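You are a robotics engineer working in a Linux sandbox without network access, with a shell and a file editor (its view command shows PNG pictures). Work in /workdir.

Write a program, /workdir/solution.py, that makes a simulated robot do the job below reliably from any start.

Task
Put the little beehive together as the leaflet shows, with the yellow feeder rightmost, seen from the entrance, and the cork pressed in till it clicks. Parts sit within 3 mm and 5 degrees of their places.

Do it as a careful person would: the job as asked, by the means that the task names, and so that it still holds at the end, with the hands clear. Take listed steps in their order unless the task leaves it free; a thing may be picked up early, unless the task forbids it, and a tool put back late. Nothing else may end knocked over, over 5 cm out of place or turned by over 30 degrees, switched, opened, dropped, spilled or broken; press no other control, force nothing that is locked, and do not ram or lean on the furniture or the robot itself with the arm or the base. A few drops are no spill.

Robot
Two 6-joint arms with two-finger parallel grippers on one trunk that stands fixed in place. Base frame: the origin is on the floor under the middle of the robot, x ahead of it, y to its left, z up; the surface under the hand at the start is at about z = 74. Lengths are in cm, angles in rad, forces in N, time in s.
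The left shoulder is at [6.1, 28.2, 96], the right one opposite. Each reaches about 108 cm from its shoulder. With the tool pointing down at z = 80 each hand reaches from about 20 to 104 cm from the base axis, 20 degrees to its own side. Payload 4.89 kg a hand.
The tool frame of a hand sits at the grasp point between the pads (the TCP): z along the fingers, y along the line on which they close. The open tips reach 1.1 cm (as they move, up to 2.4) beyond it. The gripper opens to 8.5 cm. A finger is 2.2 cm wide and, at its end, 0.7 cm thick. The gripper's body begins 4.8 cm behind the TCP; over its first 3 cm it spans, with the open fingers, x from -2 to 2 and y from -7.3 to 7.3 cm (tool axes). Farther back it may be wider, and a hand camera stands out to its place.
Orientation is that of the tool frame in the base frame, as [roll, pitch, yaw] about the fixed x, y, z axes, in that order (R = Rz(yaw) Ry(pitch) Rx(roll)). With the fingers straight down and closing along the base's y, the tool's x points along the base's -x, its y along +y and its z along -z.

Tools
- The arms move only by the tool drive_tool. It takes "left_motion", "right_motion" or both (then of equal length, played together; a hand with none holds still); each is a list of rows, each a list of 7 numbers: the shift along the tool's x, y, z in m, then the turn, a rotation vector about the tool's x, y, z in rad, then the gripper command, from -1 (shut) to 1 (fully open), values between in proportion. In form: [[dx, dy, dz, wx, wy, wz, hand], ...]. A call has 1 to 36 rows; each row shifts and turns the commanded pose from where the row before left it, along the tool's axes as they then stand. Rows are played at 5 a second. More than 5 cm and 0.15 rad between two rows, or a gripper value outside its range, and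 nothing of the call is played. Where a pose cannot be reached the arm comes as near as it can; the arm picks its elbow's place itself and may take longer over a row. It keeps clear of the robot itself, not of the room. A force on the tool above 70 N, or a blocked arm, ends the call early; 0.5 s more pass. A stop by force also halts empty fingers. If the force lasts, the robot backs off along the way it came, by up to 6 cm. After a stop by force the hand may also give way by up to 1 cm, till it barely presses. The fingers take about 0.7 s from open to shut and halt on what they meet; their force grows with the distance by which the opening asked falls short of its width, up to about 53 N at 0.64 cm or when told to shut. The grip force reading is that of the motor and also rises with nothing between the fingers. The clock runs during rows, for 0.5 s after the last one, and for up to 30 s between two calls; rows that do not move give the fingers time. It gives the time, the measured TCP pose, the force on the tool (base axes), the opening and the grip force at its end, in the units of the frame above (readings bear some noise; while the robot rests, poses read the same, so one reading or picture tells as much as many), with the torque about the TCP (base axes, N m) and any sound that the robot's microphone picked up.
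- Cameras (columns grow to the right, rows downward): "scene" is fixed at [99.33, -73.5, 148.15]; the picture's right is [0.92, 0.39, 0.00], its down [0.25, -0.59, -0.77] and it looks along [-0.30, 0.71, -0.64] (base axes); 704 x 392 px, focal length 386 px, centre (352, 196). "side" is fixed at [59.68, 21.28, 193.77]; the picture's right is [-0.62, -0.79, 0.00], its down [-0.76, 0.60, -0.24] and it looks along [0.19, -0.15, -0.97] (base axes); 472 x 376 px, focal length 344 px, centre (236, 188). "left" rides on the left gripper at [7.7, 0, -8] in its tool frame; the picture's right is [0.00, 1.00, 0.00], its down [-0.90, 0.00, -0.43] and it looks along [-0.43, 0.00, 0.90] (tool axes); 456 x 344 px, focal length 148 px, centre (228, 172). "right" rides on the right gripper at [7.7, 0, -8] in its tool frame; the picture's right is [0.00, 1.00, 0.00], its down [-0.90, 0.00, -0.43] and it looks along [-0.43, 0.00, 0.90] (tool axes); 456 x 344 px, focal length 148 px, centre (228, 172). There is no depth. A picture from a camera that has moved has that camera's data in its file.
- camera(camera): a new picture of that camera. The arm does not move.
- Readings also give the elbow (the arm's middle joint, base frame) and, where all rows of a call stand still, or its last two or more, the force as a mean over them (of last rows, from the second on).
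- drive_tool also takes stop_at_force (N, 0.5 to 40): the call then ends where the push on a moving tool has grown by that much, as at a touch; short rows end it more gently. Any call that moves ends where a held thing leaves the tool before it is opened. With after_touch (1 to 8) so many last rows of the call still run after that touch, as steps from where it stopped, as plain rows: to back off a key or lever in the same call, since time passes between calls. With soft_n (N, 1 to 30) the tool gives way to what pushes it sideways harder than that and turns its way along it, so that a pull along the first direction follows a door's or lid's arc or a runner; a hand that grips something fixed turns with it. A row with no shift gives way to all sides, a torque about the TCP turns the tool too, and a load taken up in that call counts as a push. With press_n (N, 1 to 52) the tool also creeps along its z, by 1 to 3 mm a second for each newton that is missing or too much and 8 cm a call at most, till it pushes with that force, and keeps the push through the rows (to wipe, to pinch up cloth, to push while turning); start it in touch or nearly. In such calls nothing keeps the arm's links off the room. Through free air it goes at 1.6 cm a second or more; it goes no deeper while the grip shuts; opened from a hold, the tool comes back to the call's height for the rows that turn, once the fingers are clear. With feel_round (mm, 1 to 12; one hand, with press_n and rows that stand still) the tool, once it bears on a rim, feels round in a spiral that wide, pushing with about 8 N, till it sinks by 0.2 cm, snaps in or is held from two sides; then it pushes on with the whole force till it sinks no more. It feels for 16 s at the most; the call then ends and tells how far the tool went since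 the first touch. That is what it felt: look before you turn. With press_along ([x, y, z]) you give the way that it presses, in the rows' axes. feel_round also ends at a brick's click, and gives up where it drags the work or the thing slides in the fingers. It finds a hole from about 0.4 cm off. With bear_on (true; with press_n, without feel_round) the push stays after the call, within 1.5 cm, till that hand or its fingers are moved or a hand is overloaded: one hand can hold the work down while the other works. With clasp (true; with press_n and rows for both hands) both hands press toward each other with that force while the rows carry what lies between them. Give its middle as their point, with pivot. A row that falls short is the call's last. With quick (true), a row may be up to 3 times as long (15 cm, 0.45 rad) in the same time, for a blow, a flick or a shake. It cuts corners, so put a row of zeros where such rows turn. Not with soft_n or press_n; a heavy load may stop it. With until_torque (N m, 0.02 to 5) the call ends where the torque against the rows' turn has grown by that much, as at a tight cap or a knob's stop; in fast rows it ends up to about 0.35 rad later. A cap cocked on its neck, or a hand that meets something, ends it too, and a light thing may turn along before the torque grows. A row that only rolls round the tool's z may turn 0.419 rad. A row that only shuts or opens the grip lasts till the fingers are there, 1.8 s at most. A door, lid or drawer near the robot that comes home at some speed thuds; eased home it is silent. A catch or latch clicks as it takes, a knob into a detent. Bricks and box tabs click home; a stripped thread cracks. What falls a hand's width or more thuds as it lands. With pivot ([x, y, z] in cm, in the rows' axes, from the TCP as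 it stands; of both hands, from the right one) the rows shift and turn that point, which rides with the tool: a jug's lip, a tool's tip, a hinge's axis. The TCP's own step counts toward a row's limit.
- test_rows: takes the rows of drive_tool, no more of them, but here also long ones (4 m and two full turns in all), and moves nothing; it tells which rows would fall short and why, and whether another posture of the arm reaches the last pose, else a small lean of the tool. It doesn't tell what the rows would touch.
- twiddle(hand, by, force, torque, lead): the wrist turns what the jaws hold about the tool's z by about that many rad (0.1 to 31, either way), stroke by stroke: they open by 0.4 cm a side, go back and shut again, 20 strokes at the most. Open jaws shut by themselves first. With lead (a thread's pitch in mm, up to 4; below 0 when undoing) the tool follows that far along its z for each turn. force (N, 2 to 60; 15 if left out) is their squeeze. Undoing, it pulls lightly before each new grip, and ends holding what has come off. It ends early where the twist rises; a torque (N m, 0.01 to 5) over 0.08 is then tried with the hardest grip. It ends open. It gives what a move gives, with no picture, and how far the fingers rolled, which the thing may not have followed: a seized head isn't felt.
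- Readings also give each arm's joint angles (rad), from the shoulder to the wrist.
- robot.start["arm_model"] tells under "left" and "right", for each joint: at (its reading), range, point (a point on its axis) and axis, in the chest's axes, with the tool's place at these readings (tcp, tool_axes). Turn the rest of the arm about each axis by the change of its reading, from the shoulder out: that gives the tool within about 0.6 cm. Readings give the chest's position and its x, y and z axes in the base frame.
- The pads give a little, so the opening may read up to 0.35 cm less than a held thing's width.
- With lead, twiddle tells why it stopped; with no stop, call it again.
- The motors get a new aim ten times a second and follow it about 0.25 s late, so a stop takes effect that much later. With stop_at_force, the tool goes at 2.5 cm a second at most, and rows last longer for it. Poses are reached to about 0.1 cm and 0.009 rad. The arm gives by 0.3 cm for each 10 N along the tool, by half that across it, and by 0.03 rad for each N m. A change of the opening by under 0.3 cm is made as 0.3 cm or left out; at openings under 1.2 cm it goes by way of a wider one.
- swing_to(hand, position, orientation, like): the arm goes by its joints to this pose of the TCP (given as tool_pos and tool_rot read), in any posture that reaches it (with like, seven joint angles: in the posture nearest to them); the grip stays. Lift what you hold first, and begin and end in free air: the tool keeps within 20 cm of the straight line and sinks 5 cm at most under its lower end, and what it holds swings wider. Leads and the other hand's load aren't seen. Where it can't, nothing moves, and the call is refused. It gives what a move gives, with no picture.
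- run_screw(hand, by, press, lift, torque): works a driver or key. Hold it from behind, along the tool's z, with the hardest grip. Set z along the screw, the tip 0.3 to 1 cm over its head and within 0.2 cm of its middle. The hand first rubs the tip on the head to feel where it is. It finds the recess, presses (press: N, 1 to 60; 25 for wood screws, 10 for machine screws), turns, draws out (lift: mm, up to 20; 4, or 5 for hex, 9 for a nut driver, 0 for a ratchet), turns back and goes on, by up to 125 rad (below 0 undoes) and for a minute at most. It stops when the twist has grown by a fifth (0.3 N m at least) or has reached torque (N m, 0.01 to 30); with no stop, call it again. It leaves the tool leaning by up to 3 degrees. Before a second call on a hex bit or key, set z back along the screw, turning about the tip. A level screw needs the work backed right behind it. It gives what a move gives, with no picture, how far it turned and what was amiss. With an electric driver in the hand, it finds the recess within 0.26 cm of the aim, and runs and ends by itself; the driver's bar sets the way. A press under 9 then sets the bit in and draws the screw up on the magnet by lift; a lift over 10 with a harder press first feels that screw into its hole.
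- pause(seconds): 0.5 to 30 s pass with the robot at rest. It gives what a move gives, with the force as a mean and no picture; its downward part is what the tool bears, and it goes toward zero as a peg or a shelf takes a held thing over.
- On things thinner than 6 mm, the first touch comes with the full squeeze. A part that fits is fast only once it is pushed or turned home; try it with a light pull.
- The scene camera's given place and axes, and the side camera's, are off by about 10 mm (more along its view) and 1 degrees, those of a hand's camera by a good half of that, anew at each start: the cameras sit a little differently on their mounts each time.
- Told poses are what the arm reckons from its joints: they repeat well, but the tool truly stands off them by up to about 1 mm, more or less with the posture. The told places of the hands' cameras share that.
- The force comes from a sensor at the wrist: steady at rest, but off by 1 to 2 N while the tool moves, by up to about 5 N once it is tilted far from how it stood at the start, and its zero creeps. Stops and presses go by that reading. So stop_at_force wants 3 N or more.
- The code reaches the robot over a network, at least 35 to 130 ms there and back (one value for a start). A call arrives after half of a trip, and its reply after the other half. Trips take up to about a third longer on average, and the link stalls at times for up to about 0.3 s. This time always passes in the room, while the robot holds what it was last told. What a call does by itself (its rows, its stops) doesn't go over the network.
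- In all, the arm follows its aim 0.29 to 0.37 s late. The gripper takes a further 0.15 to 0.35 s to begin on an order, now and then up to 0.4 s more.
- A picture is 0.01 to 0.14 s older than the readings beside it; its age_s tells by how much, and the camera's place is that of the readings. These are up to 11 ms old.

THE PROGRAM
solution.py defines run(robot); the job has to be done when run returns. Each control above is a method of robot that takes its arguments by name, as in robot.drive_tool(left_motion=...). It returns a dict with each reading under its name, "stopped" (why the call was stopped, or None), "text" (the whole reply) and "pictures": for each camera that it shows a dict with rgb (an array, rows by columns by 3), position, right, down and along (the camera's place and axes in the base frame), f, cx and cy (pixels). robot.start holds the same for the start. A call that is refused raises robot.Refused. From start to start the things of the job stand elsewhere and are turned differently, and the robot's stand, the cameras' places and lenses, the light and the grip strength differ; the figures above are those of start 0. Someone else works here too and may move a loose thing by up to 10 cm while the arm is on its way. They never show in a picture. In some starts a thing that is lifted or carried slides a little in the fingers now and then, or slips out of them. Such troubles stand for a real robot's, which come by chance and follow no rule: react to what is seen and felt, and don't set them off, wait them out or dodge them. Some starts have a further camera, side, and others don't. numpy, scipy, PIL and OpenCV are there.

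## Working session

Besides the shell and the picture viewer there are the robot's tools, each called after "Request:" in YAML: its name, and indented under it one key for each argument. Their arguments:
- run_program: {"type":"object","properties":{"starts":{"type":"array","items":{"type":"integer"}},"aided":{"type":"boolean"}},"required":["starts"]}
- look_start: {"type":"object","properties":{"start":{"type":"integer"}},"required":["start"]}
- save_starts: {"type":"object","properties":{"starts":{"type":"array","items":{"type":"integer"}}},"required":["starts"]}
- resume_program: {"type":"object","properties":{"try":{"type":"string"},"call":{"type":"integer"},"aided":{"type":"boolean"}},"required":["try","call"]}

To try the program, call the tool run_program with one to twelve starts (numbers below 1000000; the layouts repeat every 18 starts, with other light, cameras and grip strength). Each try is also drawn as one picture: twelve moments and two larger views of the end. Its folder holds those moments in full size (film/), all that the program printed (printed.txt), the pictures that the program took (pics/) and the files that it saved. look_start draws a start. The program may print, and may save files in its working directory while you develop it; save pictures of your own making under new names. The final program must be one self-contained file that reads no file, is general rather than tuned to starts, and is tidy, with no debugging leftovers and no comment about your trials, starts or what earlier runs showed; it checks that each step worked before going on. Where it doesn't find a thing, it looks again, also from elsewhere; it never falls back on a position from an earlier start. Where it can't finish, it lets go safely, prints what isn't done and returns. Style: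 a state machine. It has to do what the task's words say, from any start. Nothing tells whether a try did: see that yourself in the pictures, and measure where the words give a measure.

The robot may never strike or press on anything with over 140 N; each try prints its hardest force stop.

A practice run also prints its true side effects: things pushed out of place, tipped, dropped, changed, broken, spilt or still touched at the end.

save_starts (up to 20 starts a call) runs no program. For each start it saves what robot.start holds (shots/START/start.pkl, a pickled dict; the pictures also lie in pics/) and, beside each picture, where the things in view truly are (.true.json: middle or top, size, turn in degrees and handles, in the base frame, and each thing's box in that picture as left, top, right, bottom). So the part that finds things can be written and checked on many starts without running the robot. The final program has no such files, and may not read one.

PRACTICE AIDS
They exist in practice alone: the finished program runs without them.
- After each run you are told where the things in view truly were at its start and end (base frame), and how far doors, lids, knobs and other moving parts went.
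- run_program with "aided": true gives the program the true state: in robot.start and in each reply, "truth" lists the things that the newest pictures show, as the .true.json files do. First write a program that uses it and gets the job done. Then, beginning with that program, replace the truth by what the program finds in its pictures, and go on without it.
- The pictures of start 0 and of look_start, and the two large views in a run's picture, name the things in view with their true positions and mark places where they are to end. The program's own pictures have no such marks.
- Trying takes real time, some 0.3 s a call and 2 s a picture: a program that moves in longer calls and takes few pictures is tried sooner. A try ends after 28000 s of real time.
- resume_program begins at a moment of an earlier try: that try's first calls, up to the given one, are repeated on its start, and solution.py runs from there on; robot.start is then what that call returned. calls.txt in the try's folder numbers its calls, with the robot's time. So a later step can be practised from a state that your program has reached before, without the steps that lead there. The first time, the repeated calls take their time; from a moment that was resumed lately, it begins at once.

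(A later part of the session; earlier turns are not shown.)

```bash
cd /workdir && ls -la . src dev && wc -l src/*
```

```text
.:
total 48
drwxr-xr-x  9 agent agent 4096 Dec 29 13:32 .
drwxr-xr-x 22 root  root  4096 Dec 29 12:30 ..
drwxr-xr-x  2 agent agent 4096 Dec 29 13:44 dev
drwxr-xr-x  2 agent agent 4096 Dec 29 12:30 pics
drwxr-xr-x 19 agent agent 4096 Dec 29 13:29 runs
drwxr-xr-x 20 agent agent 4096 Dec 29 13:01 shots
-rw-r--r--  1 agent agent 4632 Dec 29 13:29 solution.py
drwxr-xr-x  2 agent agent 4096 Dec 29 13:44 src
drwxr-xr-x  2 agent agent 4096 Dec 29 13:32 src_old
drwxr-xr-x  3 agent agent 4096 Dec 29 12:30 start0

dev:
total 3588
drwxr-xr-x 2 agent agent    4096 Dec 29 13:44 .
drwxr-xr-x 9 agent agent    4096 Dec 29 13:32 ..
-rw-r--r-- 1 agent agent     752 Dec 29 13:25 S.npy
-rw-r--r-- 1 agent agent     608 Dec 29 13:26 S2.npy
-rw-r--r-- 1 agent agent  592021 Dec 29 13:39 a.png
-rw-r--r-- 1 agent agent 1828107 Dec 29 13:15 b.png
-rw-r--r-- 1 agent agent    2253 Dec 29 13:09 ba.py
-rw-r--r-- 1 agent agent    1709 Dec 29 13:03 base0.py
-rw-r--r-- 1 agent agent    2465 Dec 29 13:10 base1.py
-rw-r--r-- 1 agent agent 1087840 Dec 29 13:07 c.png
-rw-r--r-- 1 agent agent    1359 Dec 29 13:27 col.py
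-rw-r--r-- 1 agent agent     390 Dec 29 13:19 data.py
-rw-r--r-- 1 agent agent   10167 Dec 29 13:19 dims.pkl
-rw-r--r-- 1 agent agent    5317 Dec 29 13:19 dims.py
-rw-r--r-- 1 agent agent     902 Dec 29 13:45 g0.txt
-rw-r--r-- 1 agent agent     893 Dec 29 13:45 g1.txt
-rw-r--r-- 1 agent agent     591 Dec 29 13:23 gt.py
-rw-r--r-- 1 agent agent     809 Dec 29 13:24 gt2.py
-rw-r--r-- 1 agent agent    2127 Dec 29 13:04 kin.py
-rw-r--r-- 1 agent agent    2018 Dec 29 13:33 lib.py
-rw-r--r-- 1 agent agent     388 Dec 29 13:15 logs.py
-rw-r--r-- 1 agent agent    1379 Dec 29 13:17 overlay.py
-rw-r--r-- 1 agent agent    4466 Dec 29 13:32 pmodels.py
-rw-r--r-- 1 agent agent    1011 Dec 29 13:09 rect.py
-rw-r--r-- 1 agent agent     695 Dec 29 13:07 sheet.py
-rw-r--r-- 1 agent agent    2743 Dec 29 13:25 sil.py
-rw-r--r-- 1 agent agent    2922 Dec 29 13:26 sil2.py
-rw-r--r-- 1 agent agent     571 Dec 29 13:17 t1.py
-rw-r--r-- 1 agent agent    1337 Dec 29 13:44 t10.py
-rw-r--r-- 1 agent agent     380 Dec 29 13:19 t2.py
-rw-r--r-- 1 agent agent     682 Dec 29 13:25 t3.py
-rw-r--r-- 1 agent agent    2085 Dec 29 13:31 t4.py
-rw-r--r-- 1 agent agent     439 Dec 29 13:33 t5.py
-rw-r--r-- 1 agent agent    1607 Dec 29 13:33 t6.py
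-rw-r--r-- 1 agent agent     558 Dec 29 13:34 t7.py
-rw-r--r-- 1 agent agent    1169 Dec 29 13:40 t8.py
-rw-r--r-- 1 agent agent     542 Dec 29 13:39 t9.py
-rw-r--r-- 1 agent agent     794 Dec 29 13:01 truths.py

src:
total 72
drwxr-xr-x 2 agent agent  4096 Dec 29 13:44 .
drwxr-xr-x 9 agent agent  4096 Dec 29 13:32 ..
-rw-r--r-- 1 agent agent  2453 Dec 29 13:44 a_head.py
-rw-r--r-- 1 agent agent  6363 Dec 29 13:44 b_solids.py
-rw-r--r-- 1 agent agent  2591 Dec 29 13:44 c_gripper.py
-rw-r--r-- 1 agent agent 11247 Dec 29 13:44 d_view.py
-rw-r--r-- 1 agent agent  8143 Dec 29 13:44 e_parts.py
-rw-r--r-- 1 agent agent 10157 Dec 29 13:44 f_search.py
-rw-r--r-- 1 agent agent  6629 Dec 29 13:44 g_arm.py
-rw-r--r-- 1 agent agent  4717 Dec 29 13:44 h_plan.py
   91 src/a_head.py
  119 src/b_solids.py
   46 src/c_gripper.py
  217 src/d_view.py
  167 src/e_parts.py
  199 src/f_search.py
  116 src/g_arm.py
  105 src/h_plan.py
 1060 total
```

```bash
cd /workdir && cat src/a_head.py src/b_solids.py src/c_gripper.py
```

```text
"""Assembles the little beehive with a two-armed robot.

The parts are found with the hand cameras by fitting solid models to the pictures.  A state machine
then takes them one by one, in the leaflet's order, through find, grasp, carry, seat and check.
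Lengths are in cm and angles in rad; a pose is a 4 x 4 matrix in the robot's base frame.
"""
import functools
import itertools
from dataclasses import dataclass, field

import cv2
import numpy as np
from scipy.spatial import ConvexHull
from scipy.spatial.transform import Rotation

HANDS = ("left", "right")
UP = np.array([0.0, 0.0, 1.0])


# ---------------------------------------------------------------------------------------- poses

def shift(x=0.0, y=0.0, z=0.0):
    pose = np.eye(4)
    pose[:3, 3] = x, y, z
    return pose


def turn(x=0.0, y=0.0, z=0.0):
    """The pose of a rotation vector."""
    pose = np.eye(4)
    pose[:3, :3] = cv2.Rodrigues(np.array([x, y, z], float))[0]
    return pose


def upright(x, y, z, yaw):
    return shift(x, y, z) @ turn(z=yaw)


def tool_down(x, y, z, yaw=0.0, lean=0.0):
    """The tool pointing down, its camera behind it as seen along yaw, its fingers leaning ahead by lean."""
    return upright(x, y, z, yaw) @ turn(y=np.pi - lean)


def pose_of(position, axes):
    pose = shift(*position)
    pose[:3, :3] = Rotation.from_matrix(np.transpose(axes)).as_matrix()
    return pose


def inverse(pose):
    out = np.eye(4)
    out[:3, :3] = pose[:3, :3].T
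    out[:3, 3] = -pose[:3, :3].T @ pose[:3, 3]
    return out


def carried(pose, points):
    return points @ pose[:3, :3].T + pose[:3, 3]


def rotation_vector(pose):
    return Rotation.from_matrix(pose[:3, :3]).as_rotvec()


def yaw_of(pose):
    return np.arctan2(pose[1, 0] - pose[0, 1], pose[0, 0] + pose[1, 1])


def tilt_of(pose):
    return np.arccos(np.clip(pose[2, 2], -1, 1))


def apart(a, b):
    """Distance and angle between two poses."""
    return np.linalg.norm(a[:3, 3] - b[:3, 3]), np.linalg.norm(rotation_vector(inverse(a) @ b))


def blend(a, b, share):
    """The pose that lies this share of the straight way from a to b."""
    pose = a @ turn(*share * rotation_vector(inverse(a) @ b))
    pose[:3, 3] = a[:3, 3] + share * (b[:3, 3] - a[:3, 3])
    return pose


def wrapped(angle, period=2 * np.pi):
    return (angle + period / 2) % period - period / 2


def unit(vectors):
    return vectors / np.maximum(np.linalg.norm(vectors, axis=-1, keepdims=True), 1e-9)


# --------------------------------------------------------------------------------------- solids

PAINTS = {  # red, green and blue of a face that looks up
    "unknown": (100, 100, 100), "green": (97, 117, 93), "pine": (238, 205, 145), "cedar": (212, 150, 88),
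    "blue": (120, 162, 190), "white": (225, 221, 203), "mint": (135, 158, 122), "slate": (173, 173, 167),
    "red": (222, 98, 80), "yellow": (245, 228, 95), "ochre": (215, 172, 35), "honey": (250, 205, 90), "brood": (122, 72, 20),
    "wire": (101, 103, 91), "black": (45, 42, 38)}
PAINT = {name: number for number, name in enumerate(PAINTS)}
COLOURS = np.array(list(PAINTS.values()), float)


def box(x0, x1, y0, y1, z0, z1):
    return np.array(list(itertools.product((x0, x1), (y0, y1), (z0, z1))), float)


def prism(outline, axis, low, high):
    """An outline in the two other axes, drawn out along this axis."""
    return np.vstack([np.insert(np.array(outline, float), axis, end, axis=1) for end in (low, high)])


def ring(half_x, half_y, outline):
    """Four mitred walls round a rectangle; the outline is in (distance outward, height)."""
    out, z = np.array(outline, float).T
    corner = {(sx, sy): np.c_[sx * (half_x + out), sy * (half_y + out), z] for sx in (-1, 1) for sy in (-1, 1)}
    return [np.vstack([corner[a], corner[b]]) for a, b in
            (((-1, -1), (1, -1)), ((-1, 1), (1, 1)), ((-1, -1), (-1, 1)), ((1, -1), (1, 1)))]


def lathe(*circles, sides=20):
    angles = np.arange(sides) * 2 * np.pi / sides
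    return np.vstack([np.c_[r * np.cos(angles), r * np.sin(angles), np.full(sides, z)] for r, z in circles])


def mirrored(solid, x=False, y=False):
    return [solid * [sx, sy, 1] for sx in ((1, -1) if x else (1,)) for sy in ((1, -1) if y else (1,))]


class Model:
    """A rigid shape made of painted convex solids, with points along its edges."""

    def __init__(self, **solids_by_paint):
        painted = [(PAINT[paint], solid) for paint, solids in solids_by_paint.items() for solid in solids]
        self.paints = np.array([paint for paint, _ in painted])
        faces, points, directions = [], [], []
        for _, solid in painted:
            planes = ConvexHull(solid).equations
            planes = planes[np.unique(planes.round(4) + 0.0, axis=0, return_index=True)[1]]
            faces.append(planes)
            on_face = np.abs(solid @ planes[:, :3].T + planes[:, 3]) < 1e-3
            for a, b in itertools.combinations(range(len(solid)), 2):
                if (on_face[a] & on_face[b]).sum() >= 2:
                    count = int(np.linalg.norm(solid[b] - solid[a]) / 0.3) + 1
                    points.append(solid[a] + np.outer((np.arange(count) + 0.5) / count, solid[b] - solid[a]))
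                    directions.append(np.tile(unit(solid[b] - solid[a]), (count, 1)))
        self.planes = np.tile(np.float32([0, 0, 0, -1e3]), (len(faces), max(map(len, faces)), 1))
        for row, planes in zip(self.planes, faces):
            row[:len(planes)] = planes
        points, directions = np.vstack(points), np.vstack(directions)
        self.low, self.high = points.min(axis=0), points.max(axis=0)
        self.middle = (self.low + self.high) / 2
        self.radius = np.linalg.norm(self.high - self.middle)
        once = np.unique(points.round(2) + 0.0, axis=0, return_index=True)[1]
        once = once[self._is_edge(points[once], directions[once])]
        self.points, self.directions = points[once], directions[once]

    def _is_edge(self, points, directions):
        """False for seams that are buried or lie in a flat face of one paint."""
        u = unit(np.cross(directions, [0.31, 0.53, 0.79]))
        v = np.cross(directions, u)
        around = []
        for angle in np.arange(16) * np.pi / 8:
            gaps = self._gaps(points + 0.02 * (np.cos(angle) * u + np.sin(angle) * v))
            around.append(np.where(gaps.min(axis=1) < 1e-4, self.paints[gaps.argmin(axis=1)], -1))
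        around = np.array(around)
        filled = (around >= 0).sum(axis=0)
        one_paint = ((around == around.max(axis=0)) | (around < 0)).all(axis=0)
        return (filled < 16) & ~((filled == 8) & one_paint)

    def _gaps(self, points):
        return (np.einsum("nk,spk->nsp", points.astype(np.float32), self.planes[..., :3], optimize=True)
                + self.planes[..., 3]).max(axis=2)

    def distance(self, points):
        """About how far the points lie outside the shape; below zero inside."""
        return self._gaps(points).min(axis=1)

    def cast(self, origin, rays):
        """For each unit ray: how far it goes, and the paint and normal of the face that it meets."""
        solids, faces = self.planes.shape[:2]
        normals = self.planes[..., :3].reshape(-1, 3)
        slope = (normals @ rays.T.astype(np.float32)).reshape(solids, faces, -1)
        slope[np.abs(slope) < 1e-9] = 1e-9
        reach = -(self.planes @ np.r_[origin, 1].astype(np.float32))[..., None] / slope
        entering = np.where(slope < 0, reach, -np.inf)
        enter = entering.max(axis=1)
        enter[(enter > np.where(slope > 0, reach, np.inf).min(axis=1)) | (enter < 0)] = np.inf
        solid, each = enter.argmin(axis=0), np.arange(len(rays))
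        face = entering[solid, :, each].argmax(axis=1)
        return enter[solid, each], self.paints[solid], self.planes[solid, face, :3]


def cast(things, origin, rays):
    """Follows unit rays among (model, pose) pairs: depth, paint, normal and the number of the thing met."""
    depth, paint = np.full(len(rays), np.inf), np.zeros(len(rays), int)
    normal, met = np.tile(UP, (len(rays), 1)), np.full(len(rays), -1)
    for number, (model, pose) in enumerate(things):
        start, local = (origin - pose[:3, 3]) @ pose[:3, :3], rays @ pose[:3, :3]
        ends = (np.array([model.low - 0.05, model.high + 0.05]) - start)[:, None] / (local + 1e-12)
        enter, leave = ends.min(axis=0).max(axis=1), ends.max(axis=0).min(axis=1)
        near = np.flatnonzero((enter < leave) & (leave > 0) & (enter < depth))
        if len(near):
            reach, paints, normals = model.cast(start, local[near])
            nearer = reach < depth[near]
            near = near[nearer]
            depth[near], paint[near], met[near] = reach[nearer], paints[nearer], number
            normal[near] = normals[nearer] @ pose[:3, :3].T
    return depth, paint, normal, met


# -------------------------------------------------------------------------------------- gripper

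FULL_OPENING = 8.5
CAMERA_MOUNT = shift(7.7, 0, -8.0) @ turn(y=-0.4456) @ turn(z=np.pi / 2)


def tip_length(opening):
    """How far the finger tips reach beyond the TCP; the fingers swing on a parallelogram."""
    return np.sqrt(5.715 ** 2 - (opening / 2 - 0.49) ** 2) - 3.23


def link(a, b, radius, half_width):
    """A flat bar with rounded ends between two (y, z) points."""
    rim = radius * np.array([[np.cos(k * np.pi / 4), np.sin(k * np.pi / 4)] for k in range(8)])
    outline = np.vstack([rim + a, rim + b])
    return prism(outline[ConvexHull(outline).vertices], 0, -half_width, half_width)


def finger_solids(opening):
    """The solids of both fingers and their links, in the tool frame."""
    y, z = opening / 2, tip_length(opening)
    inner, outer = np.array([y + 0.78, z - 4.46]), np.array([y + 2.57, z - 5.11])
    swing = np.arctan2(3.76, 4.3) - np.arctan2(y - 0.49, z + 3.23)
    knuckle = np.array([3.06, -8.31]) + 3.18 * np.array([np.cos(swing - 0.13), np.sin(swing - 0.13)])
    one = [prism([(y, z), (y + 0.7, z), (y + 0.75, z - 3.75), (y, z - 3.75)], 0, -1.1, 1.1),
           prism([(y + 0.7, z - 0.55), (y + 1.32, z - 1.6), (y + 1.34, z - 3.75), (y + 0.7, z - 3.75)], 0, -0.75, 0.75),
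           link(inner, outer, 0.6, 1.35), link(outer, knuckle, 0.6, 1.35),
           link(inner, (1.27, -7.66), 0.65, 1.95), link(knuckle, (3.06, -8.31), 0.6, 1.0)]
    return [solid for part in one for solid in mirrored(part, y=True)]


PALM = [box(-1.9, 1.9, -2.0, 2.0, -8.0, -4.8), lathe((3.0, -7.0), (3.75, -8.5), (3.75, -15.0), sides=12)]
FITTINGS = [box(-5.3, -3.5, -1.5, 1.5, -12.0, -8.3), carried(CAMERA_MOUNT, box(-1.9, 1.9, -1.9, 1.9, -2.8, 0.6)),
            box(3.5, 8.0, -0.6, 0.6, -12.5, -10.0)]
FINGER_OUTLINE = np.array([  # straight stretches of the open gripper's outline on one side, as its camera sees it
    [(-1.013, -4.241, -2.593), (-1.047, -4.260, 0.424)], [(-0.707, -4.266, 0.940), (0.627, -4.240, 0.897)],
    [(0.736, -5.566, -0.521), (0.729, -5.585, -2.323)], [(1.231, -7.379, -4.156), (1.231, -7.230, -5.346)],
    [(0.718, -6.153, -3.268), (0.723, -6.649, -3.453)], [(1.043, -0.813, -4.984), (1.053, -1.401, -4.988)],
    [(1.040, -0.123, -5.161), (1.040, -0.627, -5.025)], [(0.764, -1.686, -5.114), (0.765, -1.975, -5.251)],
    [(0.799, -2.038, -5.313), (0.744, -2.274, -5.485)], [(1.760, -3.851, -5.793), (1.776, -3.373, -6.350)]])


@functools.cache
def gripper(opening):
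    return Model(black=finger_solids(opening) + PALM + FITTINGS)
```

```bash
cd /workdir && cat src/d_view.py src/e_parts.py
```

```text
# ------------------------------------------------------------------------------------- pictures

class View:
    """A picture with its camera's pose and the pixels that the gripper doesn't cover."""

    def __init__(self, picture, pose, clear=None):
        self.image = cv2.GaussianBlur(np.asarray(picture["rgb"], np.float32), (0, 0), 0.6)
        self.pose, self.eye = pose, pose[:3, 3]
        self.focal = picture["f"]
        self.centre = np.array([picture["cx"], picture["cy"]]) - 0.5
        self.clear = np.ones(self.image.shape[:2], np.uint8) if clear is None else clear

    def project(self, points):
        local = (points - self.eye) @ self.pose[:3, :3]
        return np.where(local[..., 2:] > 0.5, self.focal * local[..., :2] / np.maximum(local[..., 2:], 0.5)
                        + self.centre, -1e4)

    def rays(self, pixels):
        flat = (pixels - self.centre) / self.focal
        return unit(np.c_[flat, np.ones(len(flat))]) @ self.pose[:3, :3].T

    def sees(self, pixels):
        rows, columns = self.clear.shape
        u, v = np.moveaxis(np.rint(pixels).astype(int), -1, 0)
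        inside = (u >= 2) & (u < columns - 2) & (v >= 2) & (v < rows - 2)
        return inside & (self.clear[np.clip(v, 0, rows - 1), np.clip(u, 0, columns - 1)] > 0)

    def colours(self, pixels):
        """The colours at a two-dimensional array of pixels."""
        return cv2.remap(self.image, pixels.astype(np.float32), None, cv2.INTER_CUBIC, borderMode=cv2.BORDER_REPLICATE)


def camera_pose(picture):
    return pose_of(picture["position"], [picture["right"], picture["down"], picture["along"]])


def clear_of_gripper(picture, mount, opening):
    """The mask of the pixels that the hand's own gripper leaves free."""
    view = View(picture, mount)
    covered = np.zeros_like(view.clear)
    for solid in finger_solids(opening) + PALM:
        pixels = view.project(solid)
        pixels = pixels[pixels[:, 0] > -1e4].astype(np.int32)
        cv2.fillConvexPoly(covered, cv2.convexHull(pixels), 1)
    return 1 - cv2.dilate(covered, cv2.getStructuringElement(cv2.MORPH_ELLIPSE, (7, 7)))


def weighted_chroma(change):
    """A change of log colour, with its hue part stressed: shadows alter that part least."""
    return 2.0 * change - change.mean(axis=-1, keepdims=True)


@dataclass
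class Marks:
    """Points on a model's visible edges, and where the picture has fitting edges across them."""
    view: View
    points: np.ndarray      # in the fitted frame
    pixels: np.ndarray
    normals: np.ndarray
    weights: np.ndarray
    contrast: np.ndarray    # the expected change of colour along the normal; zero where unknown
    offsets: np.ndarray = None
    strengths: np.ndarray = None

    def search(self, reach):
        """Finds up to four edges within so many pixels of each mark."""
        steps = np.arange(-reach - 1.5, reach + 1.6, 0.5)
        line = self.pixels[:, None] + steps[:, None] * self.normals[:, None]
        along = (self.normals @ [[0, 1], [-1, 0]])[:, None]
        colours = sum(self.view.colours(line + side * along) for side in (-1, 0, 1)) / 3
        level = colours[:, np.abs(steps) <= 4].mean(axis=1, keepdims=True)
        level = 0.6 * level + 0.4 * level.mean(axis=2, keepdims=True) + 8
        change = weighted_chroma((colours[:, 3:] - colours[:, :-3]) / level)
        known = self.contrast.any(axis=1)[:, None]
        score = np.where(known, np.einsum("nsc,nc->ns", change, self.contrast), np.linalg.norm(change, axis=2))
        before, here, after = score[:, :-2], score[:, 1:-1], score[:, 2:]
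        peak = (here > before) & (here >= after) & (here > 0.03) & self.view.sees(line[:, 2:-3])
        offsets = steps[2:-3] + 0.25 + 0.25 * (after - before) / np.maximum(2 * here - before - after, 1e-6)
        strengths = np.where(peak, here ** 2 / (here ** 2 + 0.11 ** 2), 0)
        best = np.argsort(-strengths, axis=1)[:, :4]
        self.offsets = np.take_along_axis(np.where(peak, offsets, 0), best, axis=1)
        self.strengths = np.take_along_axis(strengths, best, axis=1)
        return self

    def moves(self, pose):
        """How far each mark lies along its normal when the model is at this pose."""
        return ((self.view.project(carried(pose, self.points)) - self.pixels) * self.normals).sum(axis=1)

    def slopes(self, pose):
        """The change of moves with small shifts and turns in the model's own axes."""
        base = self.moves(pose)
        return np.stack([(self.moves(pose @ nudge(1e-3 * axis)) - base) / 1e-3 for axis in np.eye(6)], axis=1)


def nudge(six):
    return shift(*six[:3]) @ turn(*six[3:])


def edge_marks(view, group, pose, others):
    """Marks the edges that a group of (model, place) pairs ought to show at this pose among the others."""
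    things = [(model, pose @ place) for model, place in group] + others
    own = np.vstack([carried(place, model.points) for model, place in group])
    directions = np.vstack([model.directions @ (pose @ place)[:3, :3].T for model, place in group])
    points = carried(pose, own)
    pixels = view.project(points)
    kept = np.flatnonzero(view.sees(pixels))
    sight = points[kept] - view.eye
    kept = kept[cast(things, view.eye, unit(sight))[0] > np.linalg.norm(sight, axis=1) - 0.03]
    pixels = pixels[kept]
    run = (view.project(points[kept] + 0.01 * directions[kept]) - pixels) * 30
    normals = unit(run) @ [[0, 1], [-1, 0]]
    beside = pixels + np.array([-1.7, -0.45, 0.45, 1.7])[:, None, None] * normals
    _, paint, facing, _ = cast(things, view.eye, view.rays(beside.reshape(-1, 2)))
    paint, facing = paint.reshape(4, -1), facing.reshape(4, -1, 3)
    shade = np.log(COLOURS[paint] * (0.55 + 0.45 * np.maximum(facing[..., 2:], 0)))
    contrast = weighted_chroma(shade[2] - shade[1])
    size = np.linalg.norm(contrast, axis=1)
    unknown = (paint[1:3] == PAINT["unknown"]).any(axis=0)
    alone = (np.abs(shade[0] - shade[1]).max(axis=1) < 0.15) & (np.abs(shade[3] - shade[2]).max(axis=1) < 0.15)
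    weights = (np.minimum(np.linalg.norm(run, axis=1), 4) * np.where(alone, 1, 0.35)
               * np.where(unknown, 0.6, np.clip(2 * size - 0.4, 0, 1)))
    good = weights > 0.1
    return Marks(view, own[kept][good], pixels[good], normals[good], weights[good],
                 (unit(contrast) * ~unknown[:, None])[good])


@dataclass
class Fit:
    pose: np.ndarray
    match: float = 0.0      # the share of the expected edges that the pictures show
    length: float = 0.0     # pixels of edge that were expected
    spread: np.ndarray = field(default_factory=lambda: np.full(6, np.inf))


def agreement(offsets, strengths, moves, width):
    return strengths * np.exp(-0.5 * ((offsets - moves[..., None]) / width) ** 2)


def balanced(weights, slopes):
    """Shares in which the short edges that fix one way across the table count as much as the long ones."""
    grip = weights[:, None] * np.abs(slopes[:, :2])
    shares = (grip / (grip.sum(axis=0) + 0.1 * grip.sum())).sum(axis=1) + 1e-9
    return shares / shares.sum()


def best_jump(marks, pose, leeway, reach):
    """The nudge within the leeway that lays most marks on edges, by a narrowing random search."""
    slopes = np.vstack([m.slopes(pose) for m in marks])
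    offsets, strengths, weights = (np.concatenate([getattr(m, name) for m in marks])
                                   for name in ("offsets", "strengths", "weights"))
    chance = np.random.default_rng(0)
    some = chance.choice(len(weights), 200, p=balanced(weights, slopes))
    steps = np.arange(-reach - 2, reach + 2.1, 0.25)
    span = np.minimum(leeway, reach / (np.sqrt((slopes[some] ** 2).mean(axis=0)) + 1e-6))
    best = np.zeros((1, 6))
    for count, share in ((2500, 1), (1200, 0.3), (800, 0.1)):
        table = agreement(offsets[some], strengths[some], steps[:, None], 0.8 + share * reach / 8).max(axis=2)
        tries = np.vstack([best, best[chance.integers(len(best), size=count)]
                           + share * span * chance.uniform(-1, 1, (count, 6))])
        rows = np.clip(np.rint((tries @ slopes[some].T - steps[0]) * 4).astype(int), 0, len(steps) - 1)
        score = table[rows, np.arange(len(some))].mean(axis=1) - 0.01 * ((tries / (leeway + 1e-9)) ** 2).sum(axis=1)
        best = tries[np.argsort(-score)[:12]]
    return best[0]


def settle(marks, pose, prior, leeway):
    """Robust least squares of the marks on their edges, held toward the prior pose."""
    offsets, strengths, weights = (np.concatenate([getattr(m, name) for m in marks])
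                                   for name in ("offsets", "strengths", "weights"))
    slopes = np.vstack([m.slopes(pose) for m in marks])
    stiffness = np.diag(1 / (leeway + 1e-5) ** 2)
    for width in (1.3, 1.0, 0.8, 0.6, 0.6, 0.6):
        moves = np.concatenate([m.moves(pose) for m in marks])
        agree = agreement(offsets, strengths, moves, width)
        misses = offsets[np.arange(len(moves)), agree.argmax(axis=1)] - moves
        trust = weights * agree.max(axis=1) / 2
        away = inverse(prior) @ pose
        normal = slopes.T @ (trust[:, None] * slopes) + stiffness
        pull = slopes.T @ (trust * misses) - stiffness @ np.r_[away[:3, 3], rotation_vector(away)]
        pose = pose @ nudge(np.linalg.solve(normal, pull))
    match = balanced(weights, slopes) @ agreement(offsets, strengths, moves, 0.9).max(axis=1)
    return Fit(pose, match, weights.sum(), np.sqrt(np.diag(np.linalg.inv(normal))))


def align(mark, guess, leeway, reaches):
    """Lays the marks that mark(pose) gives on the pictures' edges, searching ever fewer pixels round them."""
    leeway = np.array(leeway, float)
    result = Fit(guess)
    for reach in reaches:
        marks = [m.search(reach) for m in mark(result.pose) if len(m.points)]
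        if sum(len(m.points) for m in marks) < 8:
            return Fit(guess)
        jump = best_jump(marks, result.pose, leeway, reach) if reach > 3 else np.zeros(6)
        result = settle(marks, result.pose @ nudge(jump), guess, leeway)
    return result


def fit(views, group, guess, others, leeway, reaches=(8, 3)):
    """Fits the group's pose to the views.  leeway: three shifts and three turns, in the group's axes."""
    return align(lambda pose: [edge_marks(view, group, pose, others) for view in views], guess, leeway, reaches)


def mount_error(pictures):
    """How a hand's camera sits off its told place, from the outline of the open gripper in its pictures."""
    view = View(dict(pictures[0], rgb=np.mean([picture["rgb"] for picture in pictures], axis=0)), np.eye(4))
    lines = carried(inverse(CAMERA_MOUNT), np.vstack([FINGER_OUTLINE, FINGER_OUTLINE[:, ::-1] * [1, -1, 1]]))
    runs = np.repeat(lines[:, 1] - lines[:, 0], 8, axis=0)
    points = np.repeat(lines[:, 0], 8, axis=0) + runs * np.tile(np.arange(0.5, 8) / 8, len(lines))[:, None]

    def mark(pose):
        pixels = view.project(carried(pose, points))
        normals = unit(view.project(carried(pose, points + 0.01 * runs)) - pixels) @ [[0, 1], [-1, 0]]
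        return [Marks(view, points, pixels, normals, np.full(len(points), 4.0), unit(np.ones_like(points)))]

    found = align(mark, np.eye(4), (1.3, 1.3, 1.6, 0.02, 0.02, 0.02), (36, 14, 5, 2, 2))
    return inverse(found.pose), found.match


# ---------------------------------------------------------------------------------------- parts
# A part's frame has its origin in the middle of its underside and x along the hive's long side.
# The entrance looks toward -y, so that +x is to the right for one who stands before it.

TABLE_HEIGHT = 74.0
TABLE = (Model(green=[box(30, 150, -100, 100, -3, 0)]), shift(z=TABLE_HEIGHT))
SPIGOT = 0.55           # how deep a tier sits in the collar of the one below
SLOTS = np.array([-1.5, -0.5, 0.5, 1.5])
SLOT_PITCH, RACK_PITCH = 3.5, 4.3
LUG_DEPTH = 0.8         # from a box's rim down to the tops of its frames


def wall(*outline):
    return ring(7.6, 5.8, outline)


def collar(height):
    return wall((0.58, height - SPIGOT), (1.2, height - SPIGOT), (1.2, height), (0.81, height))


def lining(height):
    return wall((0, 0), (0.58, 0), (0.58, height - SPIGOT), (0, height - SPIGOT))


def cladding(height):
    return wall((0.58, 0.5), (1.2, 0.5), (1.2, height - SPIGOT), (0.58, height - SPIGOT)) + collar(height)


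def notched_rails(pitch, end, bottom, ledge):
    """Two rails along x, each with five teeth between which four frames hang."""
    solids = mirrored(box(-end, end, 5.1, 5.8, bottom, ledge), y=True)
    for middle in pitch * np.arange(-2, 3):
        corners = np.array([(sign * (pitch / 2 - notch) + middle, z) for sign in (-1, 1)
                            for notch, z in ((0.92, ledge), (1.48, ledge + 1.02))])
        corners[np.abs(corners[:, 0]) > 2 * pitch, 0] = np.sign(middle) * end
        solids += mirrored(prism(corners, 1, 5.1, 5.8), y=True)
    return solids


def floor_model():
    solids = [box(-7.6, 7.6, -5.8, 5.8, 0, 1.2), box(-3.6, 3.6, -7, -5.8, 0, 1.2), box(-5, 5, -10, -7, 0, 1.2)]
    for front, *rest in (wall((0, 0), (1.2, 0), (1.2, 3.8 - SPIGOT), (0, 3.8 - SPIGOT)), collar(3.8)):
        solids += rest + mirrored(np.maximum(front, [3.6, -np.inf, -np.inf]), x=True)
    for y in (-7.45, -5.7):
        solids += mirrored(box(2.05, 3.6, y, y + 0.35, 1.2, 1.8), x=True)
    return Model(cedar=solids)


def box_model(height, paint):
    return Model(pine=lining(height) + notched_rails(SLOT_PITCH, 7.6, height - 3, height - 2),
                 **{paint: cladding(height)})


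def frame_model(height, paint, comb):
    bars = [box(-0.9, 0.9, -5.7, 5.7, height - 1.2, height), box(-0.9, 0.9, -4.7, 4.7, 0, 0.4)]
    bars += mirrored(box(-0.9, 0.9, 4.3, 4.7, 0.4, height - 1.2), y=True)
    return Model(**{paint: bars, comb: [box(-0.77, 0.77, -4.3, 4.3, 0.4, height - 1.2)]})


def feeder_model():
    trough, rim = (ring(0.65, 4.4, [(0, low), (0.25, low), (0.25, high), (0, high)])
                   for low, high in ((0, 9.7), (9.7, 9.8)))
    return Model(ochre=trough + [box(-0.65, 0.65, -4.4, 4.4, 0, 0.4)],
                 yellow=rim + mirrored(box(-0.9, 0.9, 4.65, 5.7, 8.6, 9.8), y=True))


def cover_model():
    circle = np.array([(np.cos(angle), np.sin(angle)) for angle in np.arange(17) * np.pi / 8])
    rim = circle / np.abs(circle).max(axis=1, keepdims=True) * [7.6, 5.8]
    plate = [prism(np.vstack([1.1 * circle[k:k + 2], rim[k:k + 2]]), 2, 0.3, 1.0) for k in range(16)]
    return Model(cedar=plate, pine=lining(3.0), mint=cladding(3.0))


def roof_model():
    slope = prism([(0, 3.71), (0.86, 3.71), (9.6, 1.29), (9.55, 0.97), (0, 3.39)], 1, -7.6, 7.6)
    return Model(slate=mirrored(slope, x=True), cedar=[box(-0.88, 0.88, -7.55, 7.55, 3.7, 5.4)],
                 white=[prism([(-8.8, 0.5), (8.8, 0.5), (8.8, 1.15), (0, 3.39), (-8.8, 1.15)], 1, -7, 7)],
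                 pine=[box(-8.18, 8.18, -6.38, 6.38, 0, 0.5)])


def rack_model(ledge, **frames):
    solids = [box(-8.77, 8.77, -6.38, 6.38, 0, 0.8)] + notched_rails(RACK_PITCH, 8.77, 0.8, ledge)
    solids += mirrored(box(-8.77, 8.77, 5.8, 6.38, 0.8, ledge + 0.57), y=True)
    painted = {"cedar": solids}
    for part, (half, low, high) in {"bar": (5.7, ledge, ledge + 1.2), "comb": (4.7, 1.6, ledge)}.items():
        if part in frames:
            painted.setdefault(frames[part], []).extend(box(x - 0.9, x + 0.9, -half, half, low, high)
                                                        for x in RACK_PITCH * SLOTS)
    return Model(**painted)


@dataclass(frozen=True)
class Pinch:
    """A place where the fingers can take a part from above."""
    x: float
    y: float
    bottom: float       # the height to which the finger tips go down
    heading: float      # of the line on which they close
    width: float
    openings: tuple     # for going down over it, the preferred one first
    drawback: float = 0.0


def wall_pinches(height, depth, railed=False):
    width = 1.9 if railed else 1.2
    return ([Pinch(side * 8.2, y, height - depth, 0, 1.2, (3.0, 2.0), abs(y) / 5)
             for side in (-1, 1) for y in (-3.3, 0, 3.3)]
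            + [Pinch(x, side * (7 - width / 2), height - depth, np.pi / 2, width, (width + 1.8, width + 0.8),
                     abs(x) / 5 + 0.5 * railed) for side in (-1, 1) for x in (-3.5, 0, 3.5)])


def bar_pinches(height):
    return [Pinch(0, y, height - depth, 0, 1.8, (3.0, 2.6, 2.3), abs(y) / 5 + 1.5 - depth)
            for y in (-2.5, 0, 2.5) for depth in (1.5, 1.0)]


@dataclass(eq=False)
class Kind:
    name: str
    model: Model
    pinches: list = ()
    symmetry: int = 2       # in how many ways, turned about the vertical, it looks the same
    levels: tuple = (0.0,)  # how far above the table it may stand or hang
    loaded: Model = None    # how a rack looks with its frames

    @property
    def looks(self):
        return [self.model] + [self.loaded] * bool(self.loaded)


FLOOR = Kind("floor", floor_model(), [p for p in wall_pinches(3.8, 2.2) if p.y > -6], symmetry=1)
BLOCK = Kind("entrance block", Model(red=[box(-3.5, 3.5, -0.6, 0.6, 0.7, 1.95)]
                                     + mirrored(box(1.2, 3.5, -0.6, 0.6, 0, 0.7), x=True)),
             [Pinch(0, 0, 0.75, np.pi / 2, 1.2, (3.0, 2.0))])
DEEP_BOX = Kind("deep box", box_model(11.6, "blue"), wall_pinches(11.6, 2.9, railed=True))
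DEEP_FRAME = Kind("deep frame", frame_model(9.8, "cedar", "brood"), bar_pinches(9.8), levels=(0.0, 0.8, 1.6))
FEEDER = Kind("feeder", feeder_model(), bar_pinches(9.8), levels=(0.0, 0.8, 1.6))
EXCLUDER = Kind("queen excluder", Model(pine=lining(3.0) + cladding(3.0), wire=[box(-7.6, 7.6, -5.8, 5.8, 0.2, 0.58)]),
                wall_pinches(3.0, 2.0))
SHALLOW_BOX = Kind("shallow box", box_model(8.4, "white"), wall_pinches(8.4, 2.9, railed=True))
SHALLOW_FRAME = Kind("shallow frame", frame_model(6.6, "pine", "honey"), bar_pinches(6.6), levels=(0.0, 0.8, 1.6))
COVER = Kind("inner cover", cover_model(), wall_pinches(3.0, 1.7))
CORK = Kind("cork", Model(pine=[lathe((1.5, 2.1), (1.5, 0.95)), lathe((1.06, 0.95), (0.97, 0))]),
            [Pinch(0, 0, 1.1, heading, 3.0, (5.0, 4.0)) for heading in np.arange(4) * np.pi / 4], symmetry=12)
ROOF = Kind("roof", roof_model(), [Pinch(0, y, 3.9, 0, 1.8, (3.6,), abs(y) / 4) for y in (-3, 0, 3)])
DEEP_RACK = Kind("deep rack", rack_model(10.2), loaded=rack_model(10.2, bar="cedar", comb="brood"))
SHALLOW_RACK = Kind("shallow rack", rack_model(7.0), loaded=rack_model(7.0, bar="pine", comb="honey"))
RACK_OF = {DEEP_FRAME: DEEP_RACK, FEEDER: DEEP_RACK, SHALLOW_FRAME: SHALLOW_RACK}
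INVENTORY = {ROOF: 1, DEEP_BOX: 1, SHALLOW_BOX: 1, EXCLUDER: 1, COVER: 1, FLOOR: 1, DEEP_RACK: 1,
             SHALLOW_RACK: 1, DEEP_FRAME: 3, FEEDER: 1, SHALLOW_FRAME: 4, BLOCK: 1, CORK: 1}


def hive_steps():
    """The leaflet's steps after the floor: each part's kind and its place in the floor's frame."""
    steps, level = [(BLOCK, shift(0, -6.4, 1.2))], 3.8 - SPIGOT
    for tier, frames in ((DEEP_BOX, [DEEP_FRAME] * 3 + [FEEDER]), (EXCLUDER, []),
                         (SHALLOW_BOX, [SHALLOW_FRAME] * 4), (COVER, []), (ROOF, [])):
        top = level + tier.model.high[2]
        steps.append((tier, shift(z=level)))
        steps += [(frame, shift(x, 0, top - LUG_DEPTH - frame.model.high[2]))
                  for frame, x in zip(frames, SLOT_PITCH * SLOTS)]
        if tier is COVER:
            steps.append((CORK, shift(z=level + 0.05)))
        level = top - SPIGOT
    return steps
```

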